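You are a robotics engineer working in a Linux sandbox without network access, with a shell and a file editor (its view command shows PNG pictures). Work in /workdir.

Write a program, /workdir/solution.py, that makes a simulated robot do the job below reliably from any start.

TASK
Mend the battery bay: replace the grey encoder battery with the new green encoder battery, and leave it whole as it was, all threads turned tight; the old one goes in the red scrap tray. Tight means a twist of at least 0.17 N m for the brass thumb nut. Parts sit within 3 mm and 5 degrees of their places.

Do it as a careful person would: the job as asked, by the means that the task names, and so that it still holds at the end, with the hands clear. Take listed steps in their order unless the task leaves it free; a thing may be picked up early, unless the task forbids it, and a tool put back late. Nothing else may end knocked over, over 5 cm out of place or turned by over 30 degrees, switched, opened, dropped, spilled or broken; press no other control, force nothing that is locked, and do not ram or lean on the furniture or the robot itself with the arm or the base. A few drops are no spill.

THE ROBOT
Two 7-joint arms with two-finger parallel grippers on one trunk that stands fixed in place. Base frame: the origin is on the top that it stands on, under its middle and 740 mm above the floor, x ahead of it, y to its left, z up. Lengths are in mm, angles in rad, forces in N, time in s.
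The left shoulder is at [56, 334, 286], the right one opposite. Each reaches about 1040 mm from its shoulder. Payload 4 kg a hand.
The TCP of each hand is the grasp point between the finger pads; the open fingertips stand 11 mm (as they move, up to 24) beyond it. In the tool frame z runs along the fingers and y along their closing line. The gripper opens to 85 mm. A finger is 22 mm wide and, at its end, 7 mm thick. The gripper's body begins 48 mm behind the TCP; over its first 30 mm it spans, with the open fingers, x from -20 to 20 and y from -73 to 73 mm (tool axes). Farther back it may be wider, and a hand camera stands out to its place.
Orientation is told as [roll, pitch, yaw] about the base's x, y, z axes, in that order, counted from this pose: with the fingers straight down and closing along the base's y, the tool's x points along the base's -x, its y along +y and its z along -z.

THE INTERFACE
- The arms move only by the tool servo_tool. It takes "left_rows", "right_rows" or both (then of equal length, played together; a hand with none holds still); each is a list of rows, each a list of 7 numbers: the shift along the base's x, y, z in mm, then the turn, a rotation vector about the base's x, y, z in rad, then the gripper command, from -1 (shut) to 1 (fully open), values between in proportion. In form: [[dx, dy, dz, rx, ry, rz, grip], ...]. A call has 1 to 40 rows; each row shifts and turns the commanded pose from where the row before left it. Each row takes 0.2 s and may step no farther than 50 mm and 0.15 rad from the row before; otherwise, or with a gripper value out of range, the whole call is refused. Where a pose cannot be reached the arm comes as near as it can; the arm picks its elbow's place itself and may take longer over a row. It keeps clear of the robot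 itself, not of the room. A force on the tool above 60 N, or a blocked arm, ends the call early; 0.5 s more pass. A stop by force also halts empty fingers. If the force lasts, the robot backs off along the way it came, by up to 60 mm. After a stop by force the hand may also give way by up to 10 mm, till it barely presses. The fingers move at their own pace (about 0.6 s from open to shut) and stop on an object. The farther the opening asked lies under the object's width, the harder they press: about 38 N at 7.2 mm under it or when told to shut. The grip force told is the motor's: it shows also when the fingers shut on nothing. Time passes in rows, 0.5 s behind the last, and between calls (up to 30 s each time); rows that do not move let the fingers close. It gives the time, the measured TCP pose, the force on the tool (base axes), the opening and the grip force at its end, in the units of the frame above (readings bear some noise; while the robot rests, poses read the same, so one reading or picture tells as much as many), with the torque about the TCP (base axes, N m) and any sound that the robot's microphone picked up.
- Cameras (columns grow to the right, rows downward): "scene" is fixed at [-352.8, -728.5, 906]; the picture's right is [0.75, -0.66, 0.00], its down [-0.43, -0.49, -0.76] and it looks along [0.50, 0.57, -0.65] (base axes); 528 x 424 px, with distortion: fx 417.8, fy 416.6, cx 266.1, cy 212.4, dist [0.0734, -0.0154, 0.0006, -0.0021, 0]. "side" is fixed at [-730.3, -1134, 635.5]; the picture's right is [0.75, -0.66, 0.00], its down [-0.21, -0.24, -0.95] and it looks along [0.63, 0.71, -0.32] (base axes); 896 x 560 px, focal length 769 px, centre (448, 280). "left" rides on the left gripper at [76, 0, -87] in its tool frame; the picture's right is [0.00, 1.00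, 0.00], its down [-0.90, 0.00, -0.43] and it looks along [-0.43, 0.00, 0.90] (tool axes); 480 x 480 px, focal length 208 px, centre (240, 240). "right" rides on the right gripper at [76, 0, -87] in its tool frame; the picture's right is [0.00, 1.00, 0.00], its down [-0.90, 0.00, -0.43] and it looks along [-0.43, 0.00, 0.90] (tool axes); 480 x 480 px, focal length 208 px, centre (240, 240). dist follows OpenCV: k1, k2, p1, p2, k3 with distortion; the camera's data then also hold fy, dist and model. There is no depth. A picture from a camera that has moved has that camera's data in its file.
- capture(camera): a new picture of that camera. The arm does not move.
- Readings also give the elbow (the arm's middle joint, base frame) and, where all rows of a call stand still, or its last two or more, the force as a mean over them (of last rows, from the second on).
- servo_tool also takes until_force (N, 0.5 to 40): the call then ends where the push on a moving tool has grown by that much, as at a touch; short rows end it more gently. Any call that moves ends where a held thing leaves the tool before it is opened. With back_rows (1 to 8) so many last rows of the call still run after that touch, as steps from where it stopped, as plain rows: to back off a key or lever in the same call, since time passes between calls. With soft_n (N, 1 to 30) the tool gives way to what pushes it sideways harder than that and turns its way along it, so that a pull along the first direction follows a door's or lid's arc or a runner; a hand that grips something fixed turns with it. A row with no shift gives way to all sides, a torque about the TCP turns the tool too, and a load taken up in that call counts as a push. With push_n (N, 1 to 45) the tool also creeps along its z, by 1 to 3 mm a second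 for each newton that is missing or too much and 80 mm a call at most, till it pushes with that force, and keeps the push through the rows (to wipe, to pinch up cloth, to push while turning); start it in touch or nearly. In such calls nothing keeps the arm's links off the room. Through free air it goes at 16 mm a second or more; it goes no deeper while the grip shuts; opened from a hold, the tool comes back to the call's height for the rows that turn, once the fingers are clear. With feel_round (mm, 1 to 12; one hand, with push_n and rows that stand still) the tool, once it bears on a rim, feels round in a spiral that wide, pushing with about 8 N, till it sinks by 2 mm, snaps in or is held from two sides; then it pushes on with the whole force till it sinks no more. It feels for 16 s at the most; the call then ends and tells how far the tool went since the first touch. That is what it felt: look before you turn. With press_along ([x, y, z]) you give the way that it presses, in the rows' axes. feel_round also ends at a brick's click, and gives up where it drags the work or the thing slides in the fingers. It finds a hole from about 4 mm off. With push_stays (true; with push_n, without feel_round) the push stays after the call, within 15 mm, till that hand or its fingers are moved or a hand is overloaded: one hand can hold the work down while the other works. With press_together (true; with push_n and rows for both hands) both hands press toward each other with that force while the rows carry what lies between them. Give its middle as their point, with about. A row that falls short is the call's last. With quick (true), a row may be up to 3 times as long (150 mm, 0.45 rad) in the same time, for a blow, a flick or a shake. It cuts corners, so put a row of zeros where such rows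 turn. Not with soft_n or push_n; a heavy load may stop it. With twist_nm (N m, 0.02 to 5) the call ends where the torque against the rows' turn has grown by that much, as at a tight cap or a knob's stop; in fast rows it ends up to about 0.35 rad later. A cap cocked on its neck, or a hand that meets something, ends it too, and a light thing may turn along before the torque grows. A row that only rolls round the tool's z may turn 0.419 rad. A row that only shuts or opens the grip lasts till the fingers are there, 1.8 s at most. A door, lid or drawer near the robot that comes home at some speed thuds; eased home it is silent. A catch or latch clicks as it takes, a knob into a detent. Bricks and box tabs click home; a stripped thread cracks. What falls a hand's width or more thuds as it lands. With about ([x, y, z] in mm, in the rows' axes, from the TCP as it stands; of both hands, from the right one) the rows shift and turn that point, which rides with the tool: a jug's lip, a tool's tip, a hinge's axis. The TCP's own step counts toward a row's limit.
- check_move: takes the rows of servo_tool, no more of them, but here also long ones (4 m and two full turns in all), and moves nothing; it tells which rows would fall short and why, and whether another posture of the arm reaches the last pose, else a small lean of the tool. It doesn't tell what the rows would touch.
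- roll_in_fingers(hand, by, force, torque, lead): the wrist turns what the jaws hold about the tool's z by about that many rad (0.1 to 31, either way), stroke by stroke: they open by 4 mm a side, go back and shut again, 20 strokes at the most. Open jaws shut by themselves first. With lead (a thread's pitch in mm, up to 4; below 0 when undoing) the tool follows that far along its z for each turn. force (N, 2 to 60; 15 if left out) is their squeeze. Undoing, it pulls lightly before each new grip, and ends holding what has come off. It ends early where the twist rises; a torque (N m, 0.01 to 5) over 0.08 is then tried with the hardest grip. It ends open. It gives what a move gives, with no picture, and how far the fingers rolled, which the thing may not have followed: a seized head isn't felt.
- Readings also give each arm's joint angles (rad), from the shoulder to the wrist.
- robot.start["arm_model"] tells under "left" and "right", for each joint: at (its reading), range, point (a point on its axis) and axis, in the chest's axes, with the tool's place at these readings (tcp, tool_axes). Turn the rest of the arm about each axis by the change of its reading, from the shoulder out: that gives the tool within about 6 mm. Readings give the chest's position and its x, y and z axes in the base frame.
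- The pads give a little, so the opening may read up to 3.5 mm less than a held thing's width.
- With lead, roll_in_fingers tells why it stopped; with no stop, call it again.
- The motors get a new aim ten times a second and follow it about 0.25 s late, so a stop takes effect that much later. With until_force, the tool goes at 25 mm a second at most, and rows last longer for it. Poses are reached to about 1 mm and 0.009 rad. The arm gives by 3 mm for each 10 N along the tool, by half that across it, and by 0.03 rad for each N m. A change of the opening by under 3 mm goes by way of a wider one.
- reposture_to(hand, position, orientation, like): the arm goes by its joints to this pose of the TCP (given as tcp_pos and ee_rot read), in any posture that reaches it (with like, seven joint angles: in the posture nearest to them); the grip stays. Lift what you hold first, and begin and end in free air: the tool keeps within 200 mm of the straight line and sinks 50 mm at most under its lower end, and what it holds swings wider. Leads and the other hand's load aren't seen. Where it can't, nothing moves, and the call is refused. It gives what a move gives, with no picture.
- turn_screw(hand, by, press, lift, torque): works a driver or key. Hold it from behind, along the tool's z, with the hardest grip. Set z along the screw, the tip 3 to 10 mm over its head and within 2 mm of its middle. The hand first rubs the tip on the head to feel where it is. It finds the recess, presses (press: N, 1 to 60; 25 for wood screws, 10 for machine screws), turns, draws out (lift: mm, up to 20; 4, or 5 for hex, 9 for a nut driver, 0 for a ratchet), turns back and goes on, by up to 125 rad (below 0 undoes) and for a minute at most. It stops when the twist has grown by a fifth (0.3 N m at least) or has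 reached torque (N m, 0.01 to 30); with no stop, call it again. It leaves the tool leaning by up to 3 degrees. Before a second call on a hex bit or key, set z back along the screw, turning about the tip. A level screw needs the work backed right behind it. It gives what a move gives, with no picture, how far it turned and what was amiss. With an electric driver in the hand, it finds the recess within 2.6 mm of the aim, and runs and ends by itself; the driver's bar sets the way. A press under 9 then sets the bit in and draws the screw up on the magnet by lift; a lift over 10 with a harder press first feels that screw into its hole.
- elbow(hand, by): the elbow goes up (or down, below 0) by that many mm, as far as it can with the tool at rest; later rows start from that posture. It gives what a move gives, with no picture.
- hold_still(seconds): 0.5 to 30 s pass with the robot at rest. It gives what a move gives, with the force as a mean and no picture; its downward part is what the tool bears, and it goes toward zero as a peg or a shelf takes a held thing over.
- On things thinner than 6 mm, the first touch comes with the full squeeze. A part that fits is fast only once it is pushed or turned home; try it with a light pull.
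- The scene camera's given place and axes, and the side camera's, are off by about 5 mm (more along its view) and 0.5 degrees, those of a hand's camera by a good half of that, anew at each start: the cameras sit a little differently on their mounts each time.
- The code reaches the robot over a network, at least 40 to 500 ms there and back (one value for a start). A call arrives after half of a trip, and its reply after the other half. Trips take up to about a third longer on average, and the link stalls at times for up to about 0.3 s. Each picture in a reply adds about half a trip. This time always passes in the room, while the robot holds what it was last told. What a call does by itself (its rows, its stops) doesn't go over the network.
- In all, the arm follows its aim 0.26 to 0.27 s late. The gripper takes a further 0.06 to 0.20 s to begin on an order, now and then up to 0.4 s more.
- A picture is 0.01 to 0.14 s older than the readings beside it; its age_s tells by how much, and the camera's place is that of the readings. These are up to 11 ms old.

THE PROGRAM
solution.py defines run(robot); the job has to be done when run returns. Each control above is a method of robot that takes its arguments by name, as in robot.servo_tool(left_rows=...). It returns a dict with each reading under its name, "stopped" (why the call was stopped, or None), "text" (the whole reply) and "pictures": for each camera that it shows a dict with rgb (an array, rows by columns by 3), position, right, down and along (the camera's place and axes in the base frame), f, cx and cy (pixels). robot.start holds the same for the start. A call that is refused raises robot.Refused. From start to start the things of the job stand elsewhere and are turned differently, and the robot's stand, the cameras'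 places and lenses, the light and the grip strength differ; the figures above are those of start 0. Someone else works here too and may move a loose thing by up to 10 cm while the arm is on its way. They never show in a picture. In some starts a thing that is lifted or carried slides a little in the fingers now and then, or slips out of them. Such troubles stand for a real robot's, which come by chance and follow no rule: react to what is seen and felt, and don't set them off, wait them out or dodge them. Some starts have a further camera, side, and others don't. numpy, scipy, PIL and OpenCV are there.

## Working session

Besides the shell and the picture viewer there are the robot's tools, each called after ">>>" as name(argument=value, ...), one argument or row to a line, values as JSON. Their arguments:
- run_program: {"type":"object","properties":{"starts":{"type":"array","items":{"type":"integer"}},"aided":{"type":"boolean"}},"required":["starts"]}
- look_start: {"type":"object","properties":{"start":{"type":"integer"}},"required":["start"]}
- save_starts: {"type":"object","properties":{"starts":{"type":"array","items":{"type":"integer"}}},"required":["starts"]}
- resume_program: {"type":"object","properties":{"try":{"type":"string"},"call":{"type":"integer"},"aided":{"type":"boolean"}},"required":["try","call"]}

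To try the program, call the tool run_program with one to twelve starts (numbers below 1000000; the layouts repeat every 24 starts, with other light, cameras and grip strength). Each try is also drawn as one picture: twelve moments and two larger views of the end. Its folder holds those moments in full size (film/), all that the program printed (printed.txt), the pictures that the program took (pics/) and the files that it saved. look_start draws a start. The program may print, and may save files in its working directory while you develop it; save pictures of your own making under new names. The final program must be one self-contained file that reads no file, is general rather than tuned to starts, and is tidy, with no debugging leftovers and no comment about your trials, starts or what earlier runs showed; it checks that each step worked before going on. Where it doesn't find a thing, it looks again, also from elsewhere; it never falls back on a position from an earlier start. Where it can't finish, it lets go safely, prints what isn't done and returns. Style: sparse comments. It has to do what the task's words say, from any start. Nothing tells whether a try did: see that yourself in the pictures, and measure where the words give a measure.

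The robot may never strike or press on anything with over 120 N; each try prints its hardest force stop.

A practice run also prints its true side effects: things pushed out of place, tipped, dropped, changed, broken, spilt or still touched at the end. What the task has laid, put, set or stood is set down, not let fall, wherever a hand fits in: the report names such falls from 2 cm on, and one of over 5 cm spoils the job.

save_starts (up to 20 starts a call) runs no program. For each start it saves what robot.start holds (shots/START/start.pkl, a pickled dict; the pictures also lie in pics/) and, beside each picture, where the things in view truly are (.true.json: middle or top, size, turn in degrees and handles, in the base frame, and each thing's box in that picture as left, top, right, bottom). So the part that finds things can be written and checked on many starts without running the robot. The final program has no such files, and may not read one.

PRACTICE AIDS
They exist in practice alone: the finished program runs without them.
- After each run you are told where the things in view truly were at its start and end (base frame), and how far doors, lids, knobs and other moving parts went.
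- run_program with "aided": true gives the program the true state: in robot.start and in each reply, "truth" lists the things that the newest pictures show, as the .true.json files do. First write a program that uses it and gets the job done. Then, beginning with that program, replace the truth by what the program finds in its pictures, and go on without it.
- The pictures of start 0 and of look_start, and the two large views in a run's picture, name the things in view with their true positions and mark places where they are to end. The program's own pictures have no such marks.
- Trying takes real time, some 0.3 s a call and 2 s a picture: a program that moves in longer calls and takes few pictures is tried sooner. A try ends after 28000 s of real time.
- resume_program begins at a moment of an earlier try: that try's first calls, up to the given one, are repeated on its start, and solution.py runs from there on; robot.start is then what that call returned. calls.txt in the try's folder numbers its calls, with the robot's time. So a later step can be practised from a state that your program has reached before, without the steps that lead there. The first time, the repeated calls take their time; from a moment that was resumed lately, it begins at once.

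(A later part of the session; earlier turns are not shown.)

```bash
cd /workdir/dev; cat p1_geo.py p2_see.py
```

```text
"""Mend the battery bay: swap the encoder battery, refit the cover and tighten both thumb nuts.

Lengths are in mm and angles in degrees unless named otherwise; poses are 4 x 4 matrices.
"""
import itertools
from contextlib import suppress
from copy import copy
from typing import NamedTuple

import cv2
import numpy as np
from numpy.linalg import inv, norm
from scipy.ndimage import map_coordinates
from scipy.optimize import least_squares, minimize
from scipy.spatial.transform import Rotation

TIGHT_NM = 0.34
PITCH = 1.0
STUD_SPACING = 112.0
FINGER_WIDTH = 22.0
TRAVEL_Z = 152.0
BENCH_MIDDLE, BENCH_DEPTH = 105.0, 335.0
DOWN = np.diag([-1.0, 1.0, -1.0, 1.0])


class Setback(Exception):
    """A step went wrong in a way that another try may mend; the penalty counts against the pose aimed at."""
    penalty = 6


class OutOfReach(Setback):
    penalty = 50


class Failure(Exception):
    """The job cannot be finished."""


# ---------------------------------------------------------------- geometry

def frame(place=(0, 0, 0), yaw=0.0, pitch=0.0, roll=0.0):
    pose = np.eye(4)
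    pose[:3, :3] = Rotation.from_euler("xyz", [roll, pitch, yaw], degrees=True).as_matrix()
    pose[:3, 3] = place
    return pose


def upright(place, yaw):
    return frame(place, yaw) @ DOWN


def shifted(pose, by):
    return frame(by) @ pose


def raised(pose, by):
    return shifted(pose, (0, 0, by))


def at_height(pose, z):
    return raised(pose, z - pose[2, 3])


def backed(hand, by):
    return hand @ frame((0, 0, -by))


def hinged(y, z, roll):
    """A turn about a line along x."""
    return frame((0, y, z), roll=roll) @ frame((0, -y, -z))


def hovering(hand):
    """The hand drawn back and up to the height at which it travels."""
    return shifted(hand, max(0.0, TRAVEL_Z - hand[2, 3]) * np.r_[-0.7 * hand[:2, 2], 1])


def apply(pose, points):
    """The points under a pose, or under each of a stack of poses."""
    moved = np.asarray(points, float) @ np.swapaxes(pose[..., :3, :3], -1, -2)
    return moved + (pose[:3, 3] if pose.ndim == 2 else pose[:, None, :3, 3])


def wrap(angle):
    return (angle + 180) % 360 - 180


def heading(pose):
    return np.degrees(np.arctan2(-pose[..., 0, 1], pose[..., 1, 1]))


def lean(hand):
    return np.degrees(np.arccos(np.clip(-hand[..., 2, 2], -1, 1)))


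def uppermost(pose):
    """That one of a pose's own six directions which points most nearly upward."""
    return np.sign(pose[2, :3]) * np.eye(3)[abs(pose[2, :3]).argmax()]


def turn_between(a, b):
    return Rotation.from_matrix(b[:3, :3] @ a[:3, :3].T).as_rotvec()


def distance(a, b):
    return norm(a[:3, 3] - b[:3, 3])


def angle(a, b):
    return np.degrees(norm(turn_between(a, b)))


def between(a, b):
    """Closely spaced poses on the straight way from a to b."""
    share = np.linspace(0, 1, 2 + int(max(distance(a, b) / 12, angle(a, b) / 8)))[:, None]
    poses = np.tile(np.eye(4), (len(share), 1, 1))
    poses[:, :3, :3] = Rotation.from_rotvec(share * turn_between(a, b)).as_matrix() @ a[:3, :3]
    poses[:, :3, 3] = a[:3, 3] + share * (b[:3, 3] - a[:3, 3])
    return poses


def ring(radius, z, count=32):
    a = np.arange(count) * 2 * np.pi / count
    return np.c_[radius * np.cos(a), radius * np.sin(a), np.full(count, float(z))]


def slab(length, width, low, high, radius=0.0):
    return np.vstack([ring(radius, z, 12 if radius else 1) + [x * (length / 2 - radius), y * (width / 2 - radius), 0]
                      for x in (-1, 1) for y in (-1, 1) for z in (low, high)])


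def rectangle_edges(length, width, z, spacing=3.0):
    """Rows of point and direction along a level rectangle."""
    xs = np.linspace(2 - length / 2, length / 2 - 2, int(length / spacing))
    ys = np.linspace(2 - width / 2, width / 2 - 2, int(width / spacing * 1.5))
    return np.array([[x, s * width / 2, z, 1, 0, 0] for s in (-1, 1) for x in xs]
                    + [[s * length / 2, y, z, 0, 1, 0] for s in (-1, 1) for y in ys])


def circle_edges(x, z, radius):
    unit = ring(1, 0, 24)
    return np.c_[unit * radius + [x, 0, z], -unit[:, 1], unit[:, 0], unit[:, 2]]


def slid(pose, x, y, yaw, z=0, pitch=0, roll=0):
    """The pose shifted along the base's axes and turned about its own place."""
    return frame(pose[:3, 3] + [x, y, z], yaw, pitch, roll) @ shifted(pose, -pose[:3, 3])


def level_poses(place, span, step, yaws):
    shifts = np.arange(-span, span + 0.1, step)
    offsets = np.array([(x, y, 0) for x in shifts for y in shifts])
    poses = np.repeat([frame(place, yaw) for yaw in yaws], len(offsets), 0)
    poses[:, :3, 3] += np.tile(offsets, (len(yaws), 1))
    return poses


def tilted_poses(pitches, rolls):
    return np.array([frame((0, 0, 0), *turns) for turns in itertools.product(range(0, 360, 3), pitches, rolls)])


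def on_bench(places):
    return (places[..., 0] > -80) & (places[..., 0] < BENCH_DEPTH) & (abs(places[..., 1]) < 400)


def outside(*excesses):
    return np.sqrt(sum(np.maximum(excess, 0) ** 2 for excess in excesses)) + np.minimum(np.max(excesses, 0), 0)


def box_gap(points, pose, half):
    offset = points - pose[:3, 3]
    return outside(*(abs(offset @ pose[:3, i]) - half[i] for i in range(3)))


def rod_gap(points, a, b, radius):
    length, offset = norm(np.subtract(b, a)), points - np.add(a, b) / 2
    along = offset @ np.subtract(b, a) / length
    return outside(np.sqrt(abs(offset ** 2 @ np.ones(3) - along ** 2)) - radius, abs(along) - length / 2)


def fingertip(opening):
    """How far the fingertips stand beyond the TCP."""
    return np.sqrt(57.15 ** 2 - (opening / 2 - 5.3) ** 2) - 33.0


def hand_balls(opening):
    """The hand as rows of x, y, z and radius in the tool frame."""
    y, tip = opening / 2, fingertip(opening)
    finger = [(7.5, y + 3.5, tip - 3.5, 3.7), (0, y + 3.5, tip - 3.5, 3.7), (6, y + 5, tip - 13, 5),
              (5, y + 6, tip - 24, 6.5), (4, y + 10, tip - 39, 10), (5, y + 18, tip - 57, 15),
              (8, 52 + y / 4, y / 2.5 - 88, 12), (0, 20, -70, 22)]
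    balls = [(a * x, b * y, z, r) for x, y, z, r in finger for a in (-1, 1) for b in (-1, 1)]
    balls += [(0, 0, z, 39) for z in range(-100, -280, -30)] + [(0, 0, -310, 56), (74, 0, -104, 23)]
    return np.array(balls + [(52, y, -150, 18) for y in (-32, 0, 32)])


# ---------------------------------------------------------------- the things

BLACK, WHITE, STEEL, BENCH = (0.33, 0.33, 0.33), (1.15, 1.15, 1.15), (0.75, 0.76, 0.79), (0.9, 0.9, 0.9)
GREY, GREEN, BRASS = (0.64, 0.65, 0.68), (0.34, 0.68, 0.42), (0.8, 0.6, 0.2)
RED, BLUE, DULL_BRASS = (0.75, 0.24, 0.22), (0.22, 0.32, 0.6), (0.45, 0.34, 0.12)
UPRIGHT, ON_SIDE, ON_END, UPSIDE_DOWN = frame(), frame(roll=90), frame(pitch=90), frame(roll=180)


class Floor(NamedTuple):
    place: np.ndarray
    colour: tuple


class Grasp(NamedTuple):
    """The hand in the frame of the thing held.

    The tip takes the thing from how it lies to how it is held; press names a side that must first be pressed down.
    """
    hand: np.ndarray
    width: float
    cost: float
    edgewise: bool = False
    tip: np.ndarray = UPRIGHT
    press: int = 0

    @property
    def opening(self):
        return self.width + (50 if self.edgewise else 13)

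    def at(self, pose):
        return pose @ self.tip @ self.hand


class Targets(NamedTuple):
    poses: np.ndarray
    costs: np.ndarray
    lean: float
    taken_again: bool = False
    cramped: bool = False


class Thing:
    """A loose thing. Its origin is the middle of the block that the fingers take it by.

    The outline is that of its part with the given hue. Its parts are convex and stacked along its z.
    Each attitude comes with the turn after which it looks the same again. Others can lie on its deck.
    The grain is the step in which it is sought. Its layings are sets of ways to lay it down, each way with
    a cost and the best set first; from a tipped one it settles on its base.
    """
    half = None
    hue = None
    outline = None
    parts = None
    attitudes = None
    deck = None
    symmetry = 180
    grain = 2.0
    grip_depth = 19.0
    plain_turn = 90
    closing_axes = [frame(yaw=yaw) for yaw in range(0, 360, 90)]
    layings = [[(UPRIGHT, 0)],
               [(frame(roll=tip), 0) for tip in (-30, 30)] + [(frame(pitch=tip), 0) for tip in (-30, 30)],
               [(frame(roll=tip), abs(tip) / 4) for tip in (-105, -90, 90, 105)],
               [(frame(pitch=tip), abs(tip) / 2) for tip in (-105, -90, 90, 105)],
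               [(UPSIDE_DOWN, 0)]]

    def __init__(self, name):
        self.name = name
        self.last_pose = UPRIGHT
        self.located = False
        self.seated = False
        self.fallen = False
        self.views = []

    @property
    def pose(self):
        return self.last_pose if self.located else None

    @pose.setter
    def pose(self, pose):
        self.located = pose is not None
        if self.located:
            self.last_pose = pose

    def lose(self):
        self.pose, self.seated, self.fallen, self.views = None, False, True, []

    def boxes(self):
        return [(np.eye(4), self.half)]

    def corners(self):
        """Points spread over the thing's outside."""
        return np.vstack([apply(pose, list(itertools.product(*[np.linspace(-h, h, 2 + int(h / 12)) for h in half])))
                          for pose, half in self.boxes()])

    def resting(self, pose, floor=0.0):
        return raised(pose, floor - apply(pose, self.corners())[:, 2].min())

    def like(self, pose, other):
        """Of the poses in which the thing looks the same, the one nearest to another."""
        return min((pose @ frame(yaw=yaw) for yaw in range(0, 360, self.symmetry)), key=lambda same: angle(same, other))

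    def width(self, axis):
        return 2 * norm(self.half * axis)

    def spin(self, grasp):
        """A turn that changes nothing about the thing but lines it up with a grasp."""
        return UPRIGHT

    def plain_grasp(self, side):
        """The upright grasp with which the arm of that side best seats the thing."""
        hand = backed(upright((0, 0, 0), 90 + self.plain_turn * side), self.grip_depth)
        return Grasp(hand, self.width(hand[:3, 1]), 0)

    def grasps(self, pose, cramped=False):
        """Ways to take the thing at a pose, with the hand in its frame; if cramped, also skewed and off centre."""
        axes, up = [turn for turn in self.closing_axes if abs((pose @ turn)[2, 1]) < 0.7], uppermost(pose)
        pitches = (0,) if self.seated else (0, 15, -15, 30, -30, 45, -45)
        skews, offsets = ((0, 22, -22), (0, 0.2, -0.2, 0.37, -0.37)) if cramped else ((0,), (0,))
        for turn, pitch, skew, offset in itertools.product(axes, pitches, skews, offsets):
            width, slope = self.width(turn[:3, 1]), np.degrees(np.arcsin((pose @ turn)[2, 1]))
            hand = inv(pose) @ frame(pose[:3, 3], heading(pose @ turn), 0, slope) @ frame(yaw=skew, pitch=pitch) @ DOWN
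            hand = hand @ frame((offset * self.width(hand[:3, 0]), 0, -self.grip_depth))
            corners = apply(hand, [(side * FINGER_WIDTH / 2, 0, fingertip(width)) for side in (-1, 1)])
            sunk = max(2 - self.half[2] - (corners @ up).min(), 0)
            away = up if up[2] else hand[:3, 2] / min(hand[:3, 2] @ up, -0.1)
            if sunk < 6.5:
                yield Grasp(shifted(hand, sunk * away), width,
                            (abs(pitch) + abs(skew) + abs(slope)) / 6 + width / 10 + 10 * abs(offset))


class Nut(Thing):
    half = np.array([12.0, 12.0, 8.0])
    hue = "brass"
    symmetry = 2
    grain = 1.0
    parts = [(ring(3, -8.1), DULL_BRASS), (np.vstack([ring(7.5, -8), ring(7.5, -3)]), BRASS),
             (np.vstack([ring(12.5, -3), ring(12.5, 7), ring(11.5, 8)]), BRASS), (ring(3, 8.1), DULL_BRASS)]
    attitudes = [(UPRIGHT, 2), (ON_SIDE, 360), (UPSIDE_DOWN, 2)]
    outline = np.vstack([ring(12.9, -5), ring(12.9, 6.3), ring(11.3, 8)])
    closing_axes = [frame(yaw=yaw) for yaw in range(0, 360, 30)] + [ON_SIDE, inv(ON_SIDE)]
    entry = 18.0

    def __init__(self, name, side):
        super().__init__(name)
        self.seat = frame((side * STUD_SPACING / 2, 0, 90))
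        self.rise = 0.0

    def corners(self):
        return np.vstack([ring(7.5, -8, 8), ring(12.5, -3, 8), ring(12.5, 8, 8)])

    def spin(self, grasp):
        return frame(yaw=90 - heading(grasp.hand)) if abs(grasp.hand[2, 1]) < 0.5 else UPRIGHT


class Battery(Thing):
    half = np.array([26.0, 15.0, 12.5])
    outline = np.vstack([slab(52.4, 30.4, -3.3, 8.3, 4.5), slab(49.8, 27.8, 8.3, 11.3, 3.2),
                         slab(43.8, 21.8, 11.3, 12.7)])
    shell = np.vstack([slab(46, 24, -6, 12.5), slab(50, 28, -5, 11.6, 2), slab(52, 30, -3, 9.5, 3)])
    attitudes = [(UPRIGHT, 180), (ON_SIDE, 360), (ON_END, 360), (UPSIDE_DOWN, 180)]
    grip_depth = 22.0
    plain_turn = 0
    closing_axes = Thing.closing_axes + [ON_SIDE, inv(ON_SIDE)]
    seat = frame((0, 0, 62.5))
    entry = 12.0

    def __init__(self, name, colour, hue=None):
        super().__init__(name)
        self.hue = hue
        self.parts = [(slab(52, 30, -12.5, -6), BLACK), (self.shell, colour), (slab(40, 19, 12.5, 12.6), WHITE)]


class Cover(Thing):
    half = np.array([17.0, 7.0, 7.0])
    edges = np.vstack([rectangle_edges(140, 46, -7, 4.0), circle_edges(-STUD_SPACING / 2, -7, 3.6),
                       circle_edges(STUD_SPACING / 2, -7, 3.6)])
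    about_handle = tilted_poses((0, 20, -20), (0, 30, 60))
    about_hole = tilted_poses((0,), range(140, 221, 20)) @ frame((STUD_SPACING / 2, 0, 12))
    deck = (-9.5, (70.0, 23.0, 2.5), STEEL)
    layings = [[(UPRIGHT, 0)],
               [(hinged(-23 * side, -12, tip * side), tip / 2) for tip in (55, 68) for side in (-1, 1)],
               [(UPSIDE_DOWN, 0)]]
    seat = frame((0, 0, 89))
    entry = 22.0

    def boxes(self):
        return super().boxes() + [(frame((0, 0, -9.5)), np.array([70.0, 23.0, 2.5]))]

    def grasps(self, pose, cramped=False):
        """Across the handle, if cramped also along it; by the plate where the handle does not face upward."""
        ways = super().grasps(pose, cramped) if uppermost(pose)[2] > 0 else self.plate_grasps(pose)
        return [grasp for grasp in ways if lean(grasp.at(pose)) < 52 and (cramped or abs(grasp.hand[0, 1]) < 0.5)]

    def raised_side(self, pose):
        return int(np.clip(np.round(pose[2, 1] / 0.6), -1, 1))

    def settled(self, pose):
        """The nearest attitude in which it rests; overturned, it lies level on the handle or rocked to one side."""
        turns = (180, -41 * self.raised_side(pose)) if pose[2, 2] < 0 else ()
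        return frame(pose[:3, 3], heading(pose), *turns)

    def plate_grasps(self, pose):
        """Across the overturned plate when it lies level, or by a long edge when that one is raised."""
        now = self.raised_side(pose)
        for side, x, yaw in itertools.product((0, now) if now else (-1, 0, 1), (0, 30, -30), (0, 180)):
            press, rocked = now - side, inv(hinged(-7 * now, 7, -41 * now)) @ hinged(-7 * side, 7, -41 * side)
< truncated lines 404-529 >
... / 8 for order in ((1, 0), (0, 1))]

    def edge_pixels(self, edges, poses):
        """Pixels and normals of a model's edges, for one pose or a stack of them."""
        pixels = self.project(apply(poses, edges[:, :3]))
        along = self.project(apply(poses, edges[:, :3] + edges[:, 3:])) - pixels
        return pixels, along[..., ::-1] * [1, -1] / (norm(along, axis=-1, keepdims=True) + 1e-9)


def blob_middle(blob):
    return (blob.min(0) + blob.max(0)) / 2


def outline_error(view, thing, pose, reach):
    return extent(view.project(apply(pose, thing.outline))) - OUTLINE_INSET_PX - reach


def fit_outline(view, thing, blob, pose_of, spread):
    """Fit a thing's outline to a blob; gives the pose and the share of the outline that agrees."""
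    reach = extent(blob)
    fit = least_squares(lambda x: np.r_[outline_error(view, thing, pose_of(*x), reach), x / spread],
                        np.zeros(len(spread)), loss="soft_l1")
    fit = least_squares(lambda x: np.r_[outline_error(view, thing, pose_of(*x), reach), x / spread],
                        fit.x, loss="cauchy", f_scale=0.6)
    return pose_of(*fit.x), np.exp(-(fit.fun[:len(reach)] / 1.8) ** 2).mean()


def edge_scores(view, edges, poses):
    pixels, normals = view.edge_pixels(edges, poses)
    gx, gy = (sample(g, pixels) for g in view.slopes(1.7))
    across = abs(gx * normals[..., 0] + gy * normals[..., 1])
    along = abs(gx * normals[..., 1] - gy * normals[..., 0])
    return ((across - along) / (np.hypot(gx, gy) + 0.04)).mean(-1)


def fit_edges(view, edges, pose_of, spread):
    """Pull a model's edges onto the picture's; gives the pose and the share of them that agrees."""
    x = np.zeros(len(spread))
    gx, gy = view.slopes(0.8)
    for span in (4.0, 2.5, 2.5):
        pixels, normals = view.edge_pixels(edges, pose_of(*x))
        steps = np.arange(-span, span + 0.1, 0.25)
        probes = pixels[:, None] + steps[:, None] * normals[:, None]
        strength = abs(sample(gx, probes) * normals[:, :1] + sample(gy, probes) * normals[:, 1:])
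        strength = cv2.GaussianBlur(strength, (7, 1), 1.5)
        offset = steps[strength.argmax(1)]
        clear = (strength.max(1) > 0.015) & (abs(offset) < span)
        found = pixels + offset[:, None] * normals

        def error(x):
            miss = ((view.edge_pixels(edges, pose_of(*x))[0] - found) * normals).sum(1)
            return np.r_[miss[clear], x / spread]

        fit = least_squares(error, x, loss="cauchy", f_scale=0.5)
        x = fit.x
    return pose_of(*x), (abs(fit.fun[:-len(x)]) < 1.0).sum() / len(edges)


def sight_coloured(view, thing, allowed, floor):
    """Every fair match of a coloured thing that stands upright on a floor."""
    for blob in view.blobs(thing.hue) if thing.hue else []:
        place = view.level_point(blob_middle(blob), floor + thing.half[2])
        if not allowed(place):
            continue
        guess = min((frame(place, yaw) for yaw in ([0] if isinstance(thing, Nut) else range(0, 180, 15))),
                    key=lambda pose: outline_error(view, thing, pose, extent(blob)).std())
        spread = [50, 50, 0.01 if isinstance(thing, Nut) else 90]
        pose, agreement = fit_outline(view, thing, blob, lambda *x: slid(guess, *x), spread)
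        if agreement > FAIR:
            yield Match(agreement, agreement, pose)


def cover_guesses(view, cover, allowed):
    """Stacks of poses for the cover: where it is expected, and round dark spots that may be its handle or a hole."""
    if cover.located:
        yield cover.pose @ level_poses((0, 0, 0), 3, 1.5, range(-6, 7, 3))
    for blob in view.blobs("black", 6):
        places = [view.level_point(blob_middle(blob), z) for z in range(12, 110, 7)]
        size = view.size_of(blob, places[0])
        if 20 < size < 70 and allowed(places[0]):
            yield level_poses(places[0], 3, 1.5, range(0, 180, 3))
        if cover.fallen and size < 70 and allowed(places[0]):
            turns, count = (cover.about_handle, None) if size > 20 else (cover.about_hole, 4)
            yield np.vstack([frame(place) @ turns for place in places[:count]])


def cover_fits(view, cover, edges, pose, floor, free):
    """The cover fitted as it would rest on the floor and, if it is free to, also as propped on something."""
    spread = [20, 20, 20, 5, 5, 5]
    if free:
        pose, agreement = fit_edges(view, edges, lambda *x: slid(pose, *x), spread)
        if pose[2, 3] < cover.resting(pose, floor)[2, 3] + 12:
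            pose, agreement = fit_edges(view, edges, lambda *x: cover.resting(slid(pose, *x), floor), spread)
        yield Match(agreement - 0.1, agreement, pose)
        rest = cover.resting(cover.settled(pose), floor)
        middle, seen = apply(rest, edges[:, :3].mean(0)), view.project(apply(pose, edges[:, :3].mean(0)))
        pose = shifted(rest, view.level_point(seen, middle[2]) - middle)
    pose, agreement = fit_edges(view, edges, lambda *x: slid(pose, *x), spread[:3])
    yield Match(agreement, agreement, pose)


def sight_cover(view, cover, allowed, floor):
    """Every fair match of the cover, by the edges of the face that it turns upward."""
    def facing(poses):
        eyes = apply(inv(poses), [view.eye])[..., 0, :]
        return eyes[..., 2] * np.sign(poses[..., 2, 2]) > 0.45 * norm(eyes, axis=-1)

    for guesses in cover_guesses(view, cover, allowed):
        overturned, free = guesses[0, 2, 2] < 0, not np.allclose(guesses[:, 2], cover.resting(UPRIGHT, floor)[2])
        edges = cover.edges - [0, 0, 5 * overturned, 0, 0, 0]
        guess = guesses[(edge_scores(view, edges, guesses) * facing(guesses)).argmax()]
        for match in cover_fits(view, cover, edges, guess, floor, free):
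            shades = sample(view.grey, view.project(apply(match.pose, [(x, 0, -9) for x in (0, -40, 40)])))
            handle_shows = shades[0] < shades.max() / 2
            if match.agreement > FAIR + 0.15 * free and facing(match.pose) and handle_shows != overturned:
                yield match


def levels(rgb):
    return np.log(np.asarray(rgb, np.float32) + 0.15)


def relief(rgb):
    """The slopes of a picture's three colours, with faint and strong edges counting nearly alike."""
    smooth = cv2.GaussianBlur(levels(rgb), (0, 0), 1.0)
    slopes = cv2.merge([cv2.Sobel(smooth, cv2.CV_32F, *order) for order in ((1, 0), (0, 1))])
    return slopes / (norm(slopes, axis=2, keepdims=True) + 1.3)


def likeness(rgb, colour):
    own = levels(colour)
    miss = levels(rgb) - own
    return np.exp(-(miss.mean(2) / 0.5) ** 4 - (miss.std(2) / (0.06 + 0.5 * own.std())) ** 2)


class Patch:
    """A square of a view, laid out level above a floor, in which a thing is sought by drawing it."""

    def __init__(self, view, thing, floor, span, cell):
        self.eye, self.thing, self.floor, self.cell = view.eye, thing, floor, cell
        self.middle = floor.place + [0, 0, thing.half[2]]
        slant = min(norm((self.middle - self.eye)[:2]) / (self.eye[2] - self.middle[2]), 1.5)
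        self.margin = int((norm(thing.corners(), axis=1).max() + 15 * slant) / cell) + 5
        size = self.margin + int(span / cell)
        y, x = np.mgrid[-size:size + 1, -size:size + 1] * cell
        points = np.dstack([x, y, 0 * x]) + self.middle
        self.places = points[self.margin:-self.margin, self.margin:-self.margin].reshape(-1, 3)
        rgb = view.matt if thing.hue == "brass" else view.rgb
        rgb = cv2.remap(rgb, view.project(points).astype(np.float32), None, cv2.INTER_LINEAR, borderValue=floor.colour)
        rgb /= np.float32(np.clip(np.percentile(rgb.mean(2), 65) / np.mean(floor.colour), 0.4, 1))
        bare = 0.4 * likeness(rgb, floor.colour) + 0.3
        self.features = np.dstack([relief(rgb)] + [likeness(rgb, 0.85 * np.array(colour)) - bare
                                                   for _, colour in thing.parts])

    def draw(self, pose):
        """The thing's colours at a pose, and where each of its parts shows."""
        size, parts = 2 * self.margin + 1, self.thing.parts
        paint = np.tile(np.float32(self.floor.colour), (3 * size, 3 * size, 1))
        shows = np.zeros((3 * size, 3 * size, len(parts)), np.float32)
        level, up = apply(inv(pose), self.eye)[2], uppermost(pose)
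        for i in np.argsort([min(level - points[:, 2].min(), points[:, 2].max() - level) for points, _ in parts]):
            rays, heights, colour = apply(pose, parts[i][0]) - self.eye, parts[i][0] @ up, parts[i][1]
            flat = self.eye + rays * (self.middle[2] - self.eye[2]) / rays[:, 2:] - self.middle
            pixels = np.int32(16 * (3 * (flat[:, :2] / self.cell + self.margin) + 1))
            cv2.fillConvexPoly(shows, cv2.convexHull(pixels), np.eye(4)[i].tolist(), shift=4)
            cv2.fillConvexPoly(paint, cv2.convexHull(pixels), [0.6 * c for c in colour], shift=4)
            cv2.fillConvexPoly(paint, cv2.convexHull(pixels[heights > heights.max() - 1.5]), colour, shift=4)
        return [cv2.resize(image, (size, size), interpolation=cv2.INTER_AREA) for image in (paint, shows)]

    def compare(self, pose, allowed=True):
        """The best match among the shifts of a pose that the patch has room for."""
        paint, shows = self.draw(pose)
        edges, areas = relief(paint), 0.075 * self.cell * shows
        full = (edges ** 2).sum() + 0.7 * areas.sum() + 1
        found = cv2.matchTemplate(self.features, np.dstack([edges, areas]), cv2.TM_CCORR).ravel() * allowed
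        i = found.argmax()
        return Match(found[i] / np.sqrt(full), found[i] / full / 0.75, shifted(pose, self.places[i] - self.middle))

    def rough_match(self, attitude, period, allowed):
        pose = self.thing.resting(shifted(attitude, self.middle), self.floor.place[2])
        return best_match(self.compare(slid(pose, 0, 0, yaw), allowed) for yaw in range(0, period, 12))


def refined(views, thing, pose, floor, steps=(1.5, 1.5, 4)):
    """The pose nearby that suits all the views best, with its agreement in the first of them."""
    patches = [Patch(view, thing, floor, 0, 1.0) for view in views]
    fit = minimize(lambda x: -sum(patch.compare(slid(pose, *x)).score for patch in patches), np.zeros(len(steps)),
                   method="Nelder-Mead",
                   options={"initial_simplex": np.eye(len(steps) + 1, len(steps)) * steps, "xatol": 0.2, "fatol": 1})
    return patches[0].compare(slid(pose, *fit.x))._replace(score=-fit.fun)


def propped(views, thing, match, floor):
    """The match, or a clearly better one with the thing raised or tilted by whatever is under it."""
    def under(pose):
        return floor._replace(place=pose[:3, 3] - [0, 0, thing.half[2]])

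    ray = views[0].eye - match.pose[:3, 3]
    pose = max((shifted(match.pose, rise * ray / ray[2]) for rise in range(0, 40, 3)),
               key=lambda pose: sum(Patch(view, thing, under(pose), 0, 1.0).compare(pose).score for view in views))
    free = best_match(refined(views, thing, pose, under(pose), (2, 2, 5, 3, tilt, tilt)) for tilt in (20, -20))
    differs = distance(free.pose, match.pose) > 4.5 or angle(free.pose, match.pose) > 11
    return free if differs and free.score > 1.1 * match.score else match


def label_sense(view, pose):
    """Positive where the label's lighter upper line lies toward the battery's y axis."""
    x, y = np.meshgrid(np.arange(-15, 15.1, 0.5), np.arange(-7.25, 7.3, 0.5))
    patch = sample(view.grey, view.project(apply(pose, np.dstack([x, y, np.full_like(x, Battery.half[2])]))))
    paper = np.median(patch[:, abs(x[0]) > 12], axis=1)[:, None]
    ink = np.clip(0.96 - patch / np.maximum(paper, 1e-3), 0, 1) * (abs(x) < 11)
    return -(ink * np.sign(y)).sum() / (ink.sum() + 5)


def sight_bay(views):
    """The bay's frame from its two nuts: x along the studs, y away from the robot."""
    nut = Nut("nut", 1)
    for view in views:
        places = []
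        for blob in view.blobs("brass"):
            place = view.level_point(blob_middle(blob), nut.seat[2, 3])
            if on_bench(place) and abs(outline_error(view, nut, frame(place), extent(blob))).mean() < 2:
                places.append(place * [1, 1, 0])
        blue = view.mask("blue").astype(np.float32)
        for a, b in itertools.permutations(places, 2):
            if a[1] > b[1] and abs(norm(a - b) - STUD_SPACING) < 9:
                bay = frame((a + b) / 2, np.degrees(np.arctan2(b[1] - a[1], b[0] - a[0])))
                if sample(blue, 2 * view.project(apply(bay, rectangle_edges(160, 100, 5)[:, :3]))).mean() > 0.2:
                    return bay
    return None


def calibrate(views, bay, nuts):
    """Solve the camera's mount and the bay's frame together from several views of the seated nuts."""
    sightings = []
    for view in views:
        reaches = [extent(blob) for blob in view.blobs("brass")]
        for nut in nuts if reaches else []:
            errors = [outline_error(view, nut, bay @ nut.seat, reach) for reach in reaches]
            best = np.argmin([abs(error).mean() for error in errors])
            if abs(errors[best]).mean() < 22 and abs(errors[best].mean()) < 2.5:
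                sightings.append((view, nut, reaches[best]))
    if len(sightings) < 6:
        raise Setback("the thumb nuts were not seen well enough")

    def error(x):
        for view in views:
            view.remount(x[:6])
        pose = slid(bay, *x[6:9])
        misses = [outline_error(view, nut, pose @ nut.seat, reach) + x[9] for view, nut, reach in sightings]
        return np.r_[np.concatenate(misses), x[:3] / 10, x[3:6] * 2]

    fit = least_squares(error, np.zeros(10), loss="soft_l1")
    fit = least_squares(error, fit.x, loss="cauchy", f_scale=0.4)
    if np.median(abs(error(fit.x))) > 0.7:
        raise Setback("the views of the thumb nuts do not agree")
    return fit.x[:6], slid(bay, *fit.x[6:9])


def sight_leaflet(views):
    """Find the leaning plane on which the views show the same print."""
    prints = []
    for view in views:
        detail = cv2.GaussianBlur(view.grey, (0, 0), 1.2) - cv2.GaussianBlur(view.grey, (0, 0), 5)
        detail[int(view.centre[1]) + 15:] = 0
        prints.append(np.tanh(detail / 0.06))
    ys = np.arange(-360, 361, 4.0)
    grid = np.dstack(np.meshgrid([0.0], ys, np.arange(10, 230, 5.0))).reshape(len(ys), 3, -1).swapaxes(1, 2)

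    def match(x, yaw):
        points = apply(Leaflet(x, 0, yaw).foot, grid)
        seen = [sample(image, view.project(points)) for image, view in zip(prints, views)]
        return sum(a * b for a, b in itertools.combinations(seen, 2)).mean(1)

    x, yaw = max(itertools.product(range(140, 330, 4), range(-12, 13, 2)), key=lambda c: match(*c).sum())
    x, yaw = max(itertools.product(x + np.arange(-3, 4), yaw + np.arange(-2, 2.1, 0.5)), key=lambda c: match(*c).sum())
    columns = match(x, yaw)
    window = np.convolve(np.clip(columns, -0.05, 0.1), np.ones(101), "same")
    return Leaflet(x, ys[window > 0.98 * window.max()].mean(), yaw)
```

```bash
cd /workdir/dev; sed -n 398,437p p1_geo.py; sed -n 1,96p p2_see.py
```

```text
    def plate_grasps(self, pose):
        """Across the overturned plate when it lies level, or by a long edge when that one is raised."""
        now = self.raised_side(pose)
        for side, x, yaw in itertools.product((0, now) if now else (-1, 0, 1), (0, 30, -30), (0, 180)):
            press, rocked = now - side, inv(hinged(-7 * now, 7, -41 * now)) @ hinged(-7 * side, 7, -41 * side)
            if not side:
                yield Grasp(frame((x, 0, -24), yaw), 46, abs(x) / 5, False, rocked, press)
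            for rise, depth in ((0, 8), (12, 11), (24, 14)) if side else ():
                hand = frame((x, side * (23 - depth + fingertip(5)), -9.5), roll=90 * side) @ frame(yaw=yaw)
                yield Grasp(hand, 5, abs(x) / 5, True, rocked @ hinged(-23 * side, -7, -rise * side), press)


class Tray(Thing):
    half = np.array([60.0, 55.0, 12.5])
    hue = "red"
    outline = slab(121, 111, -10.5, 11, 10)
    deck = (-10.5, (60.0, 55.0, 2.0), RED)

    def boxes(self):
        walls = [(frame((s * 57.5, 0, 0)), np.array([2.5, 55, 12.5])) for s in (-1, 1)]
        walls += [(frame((0, s * 52.5, 0)), np.array([60, 2.5, 12.5])) for s in (-1, 1)]
        return walls


class Leaflet:
    """The leaning card behind the bay; its frame has x into the card and z up its slope."""
    slope = 18.0
    half = np.array([40.0, 230.0, 140.0])

    def __init__(self, x, y, yaw):
        self.foot = frame((x, 0, 0), yaw) @ frame((0, y, 0), pitch=self.slope)
        self.pose = self.foot @ frame((self.half[0], 0, self.half[2]))

    def hides(self, eye, point):
        a, b = apply(inv(self.foot), [eye, point])
        if a[0] * b[0] >= 0:
            return False
        hit = a + (b - a) * a[0] / (a[0] - b[0])
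        return abs(hit[1]) < self.half[1] - 15 and hit[2] < 2 * self.half[2]


# ---------------------------------------------------------------- seeing

HUES = {"brass": (46, 22, 0.2), "green": (130, 36, 0.13), "red": (2, 16, 0.3), "blue": (222, 22, 0.3)}
BEARINGS = ring(1, 0, 36)[:, :2]
OUTLINE_INSET_PX = 0.6
FAIR, GOOD = 0.42, 0.75


class Match(NamedTuple):
    score: float
    agreement: float
    pose: np.ndarray


NO_MATCH = Match(0.0, 0.0, None)


def best_match(matches):
    return max([NO_MATCH, *matches], key=lambda match: match.score)


def extent(pixels):
    """How far a shape reaches toward each bearing in the picture."""
    return (pixels @ BEARINGS.T).max(0)


def sample(image, pixels):
    return map_coordinates(image, [pixels[..., 1], pixels[..., 0]], order=1)


def matted(rgb, glare):
    """A picture with the glare on brass toned down."""
    red, green, blue = np.split(rgb, 3, axis=2)
    return np.where(glare | ((red > 0.8) & (green > blue + 0.25)), np.float32(BRASS) * red ** 0.3, rgb)


class View:
    """A white-balanced picture with its camera; mount corrects the camera's given place and axes."""

    def __init__(self, picture, mount):
        self.focal, self.centre = picture["f"], np.array([picture["cx"], picture["cy"]])
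        self.given_eye = np.array(picture["position"], float)
        self.given_axes = np.array([picture["right"], picture["down"], picture["along"]], float)
        self.remount(mount)
        rgb = picture["rgb"].astype(np.float32)
        some = rgb[::4, ::4].reshape(-1, 3)
        low, high = np.percentile(some.min(1), [70, 94])
        white = np.maximum(np.median(some[(some.min(1) >= low) & (some.min(1) <= high)], 0), 1)
        self.rgb = np.minimum(rgb / white, 250 / white.max())
        self.grey = self.rgb.mean(2)
        self.matt = matted(self.rgb, rgb.max(2, keepdims=True) > np.clip(232, 1.1 * white.max(), 1.4 * white.max()))
        fine = cv2.resize(cv2.GaussianBlur(self.rgb, (0, 0), 0.7), None, fx=2, fy=2)
        self.hsv = cv2.split(cv2.cvtColor(fine, cv2.COLOR_RGB2HSV))

    def remount(self, mount):
        self.eye = self.given_eye + mount[:3] @ self.given_axes
        self.axes = Rotation.from_rotvec(mount[3:], degrees=True).as_matrix() @ self.given_axes

    def project(self, points):
        q = (np.asarray(points) - self.eye) @ self.axes.T
        return q[..., :2] / np.maximum(q[..., 2:], 1) * self.focal + self.centre

    def level_point(self, pixel, z):
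        ray = np.append((pixel - self.centre) / self.focal, 1) @ self.axes
        return self.eye + ray * (z - self.eye[2]) / min(ray[2], -1e-3)

    def size_of(self, blob, place):
        return np.ptp(blob, axis=0).max() * ((place - self.eye) @ self.axes[2]) / self.focal

    def mask(self, colour):
        """Where the colour is, at twice the picture's size, cut at half its local strength."""
        hue, saturation, value = self.hsv
        if colour == "black":
            around = cv2.morphologyEx(value, cv2.MORPH_CLOSE, np.ones((71, 71), np.uint8))
            found = (value < 0.55 * around) & (saturation * value < 0.07)
        else:
            middle, spread, least = HUES[colour]
            chroma = saturation * value * (abs(wrap(hue - middle)) < spread)
            peak = cv2.dilate(chroma, np.ones((7, 7), np.uint8))
            found = (chroma > 0.45 * peak) & (saturation > least) & (chroma > 0.07)
        return cv2.morphologyEx(found.astype(np.uint8), cv2.MORPH_OPEN, np.ones((3, 3), np.uint8))

    def blobs(self, colour, least_area=25):
        mask = cv2.morphologyEx(self.mask(colour), cv2.MORPH_CLOSE, np.ones((5, 5), np.uint8))
        contours = cv2.findContours(mask, cv2.RETR_EXTERNAL, cv2.CHAIN_APPROX_NONE)[0]
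        return [c[:, 0] / 2 - 0.25 for c in contours if cv2.contourArea(c) > 4 * least_area]

    def slopes(self, blur):
        level = cv2.GaussianBlur(np.log(self.grey + 0.15), (0, 0), blur)
        return [cv2.Sobel(level, cv2.CV_32F, *order) * blur / 8 for order in ((1, 0), (0, 1))]

    def edge_pixels(self, edges, poses):
        """Pixels and normals of a model's edges, for one pose or a stack of them."""
        pixels = self.project(apply(poses, edges[:, :3]))
```

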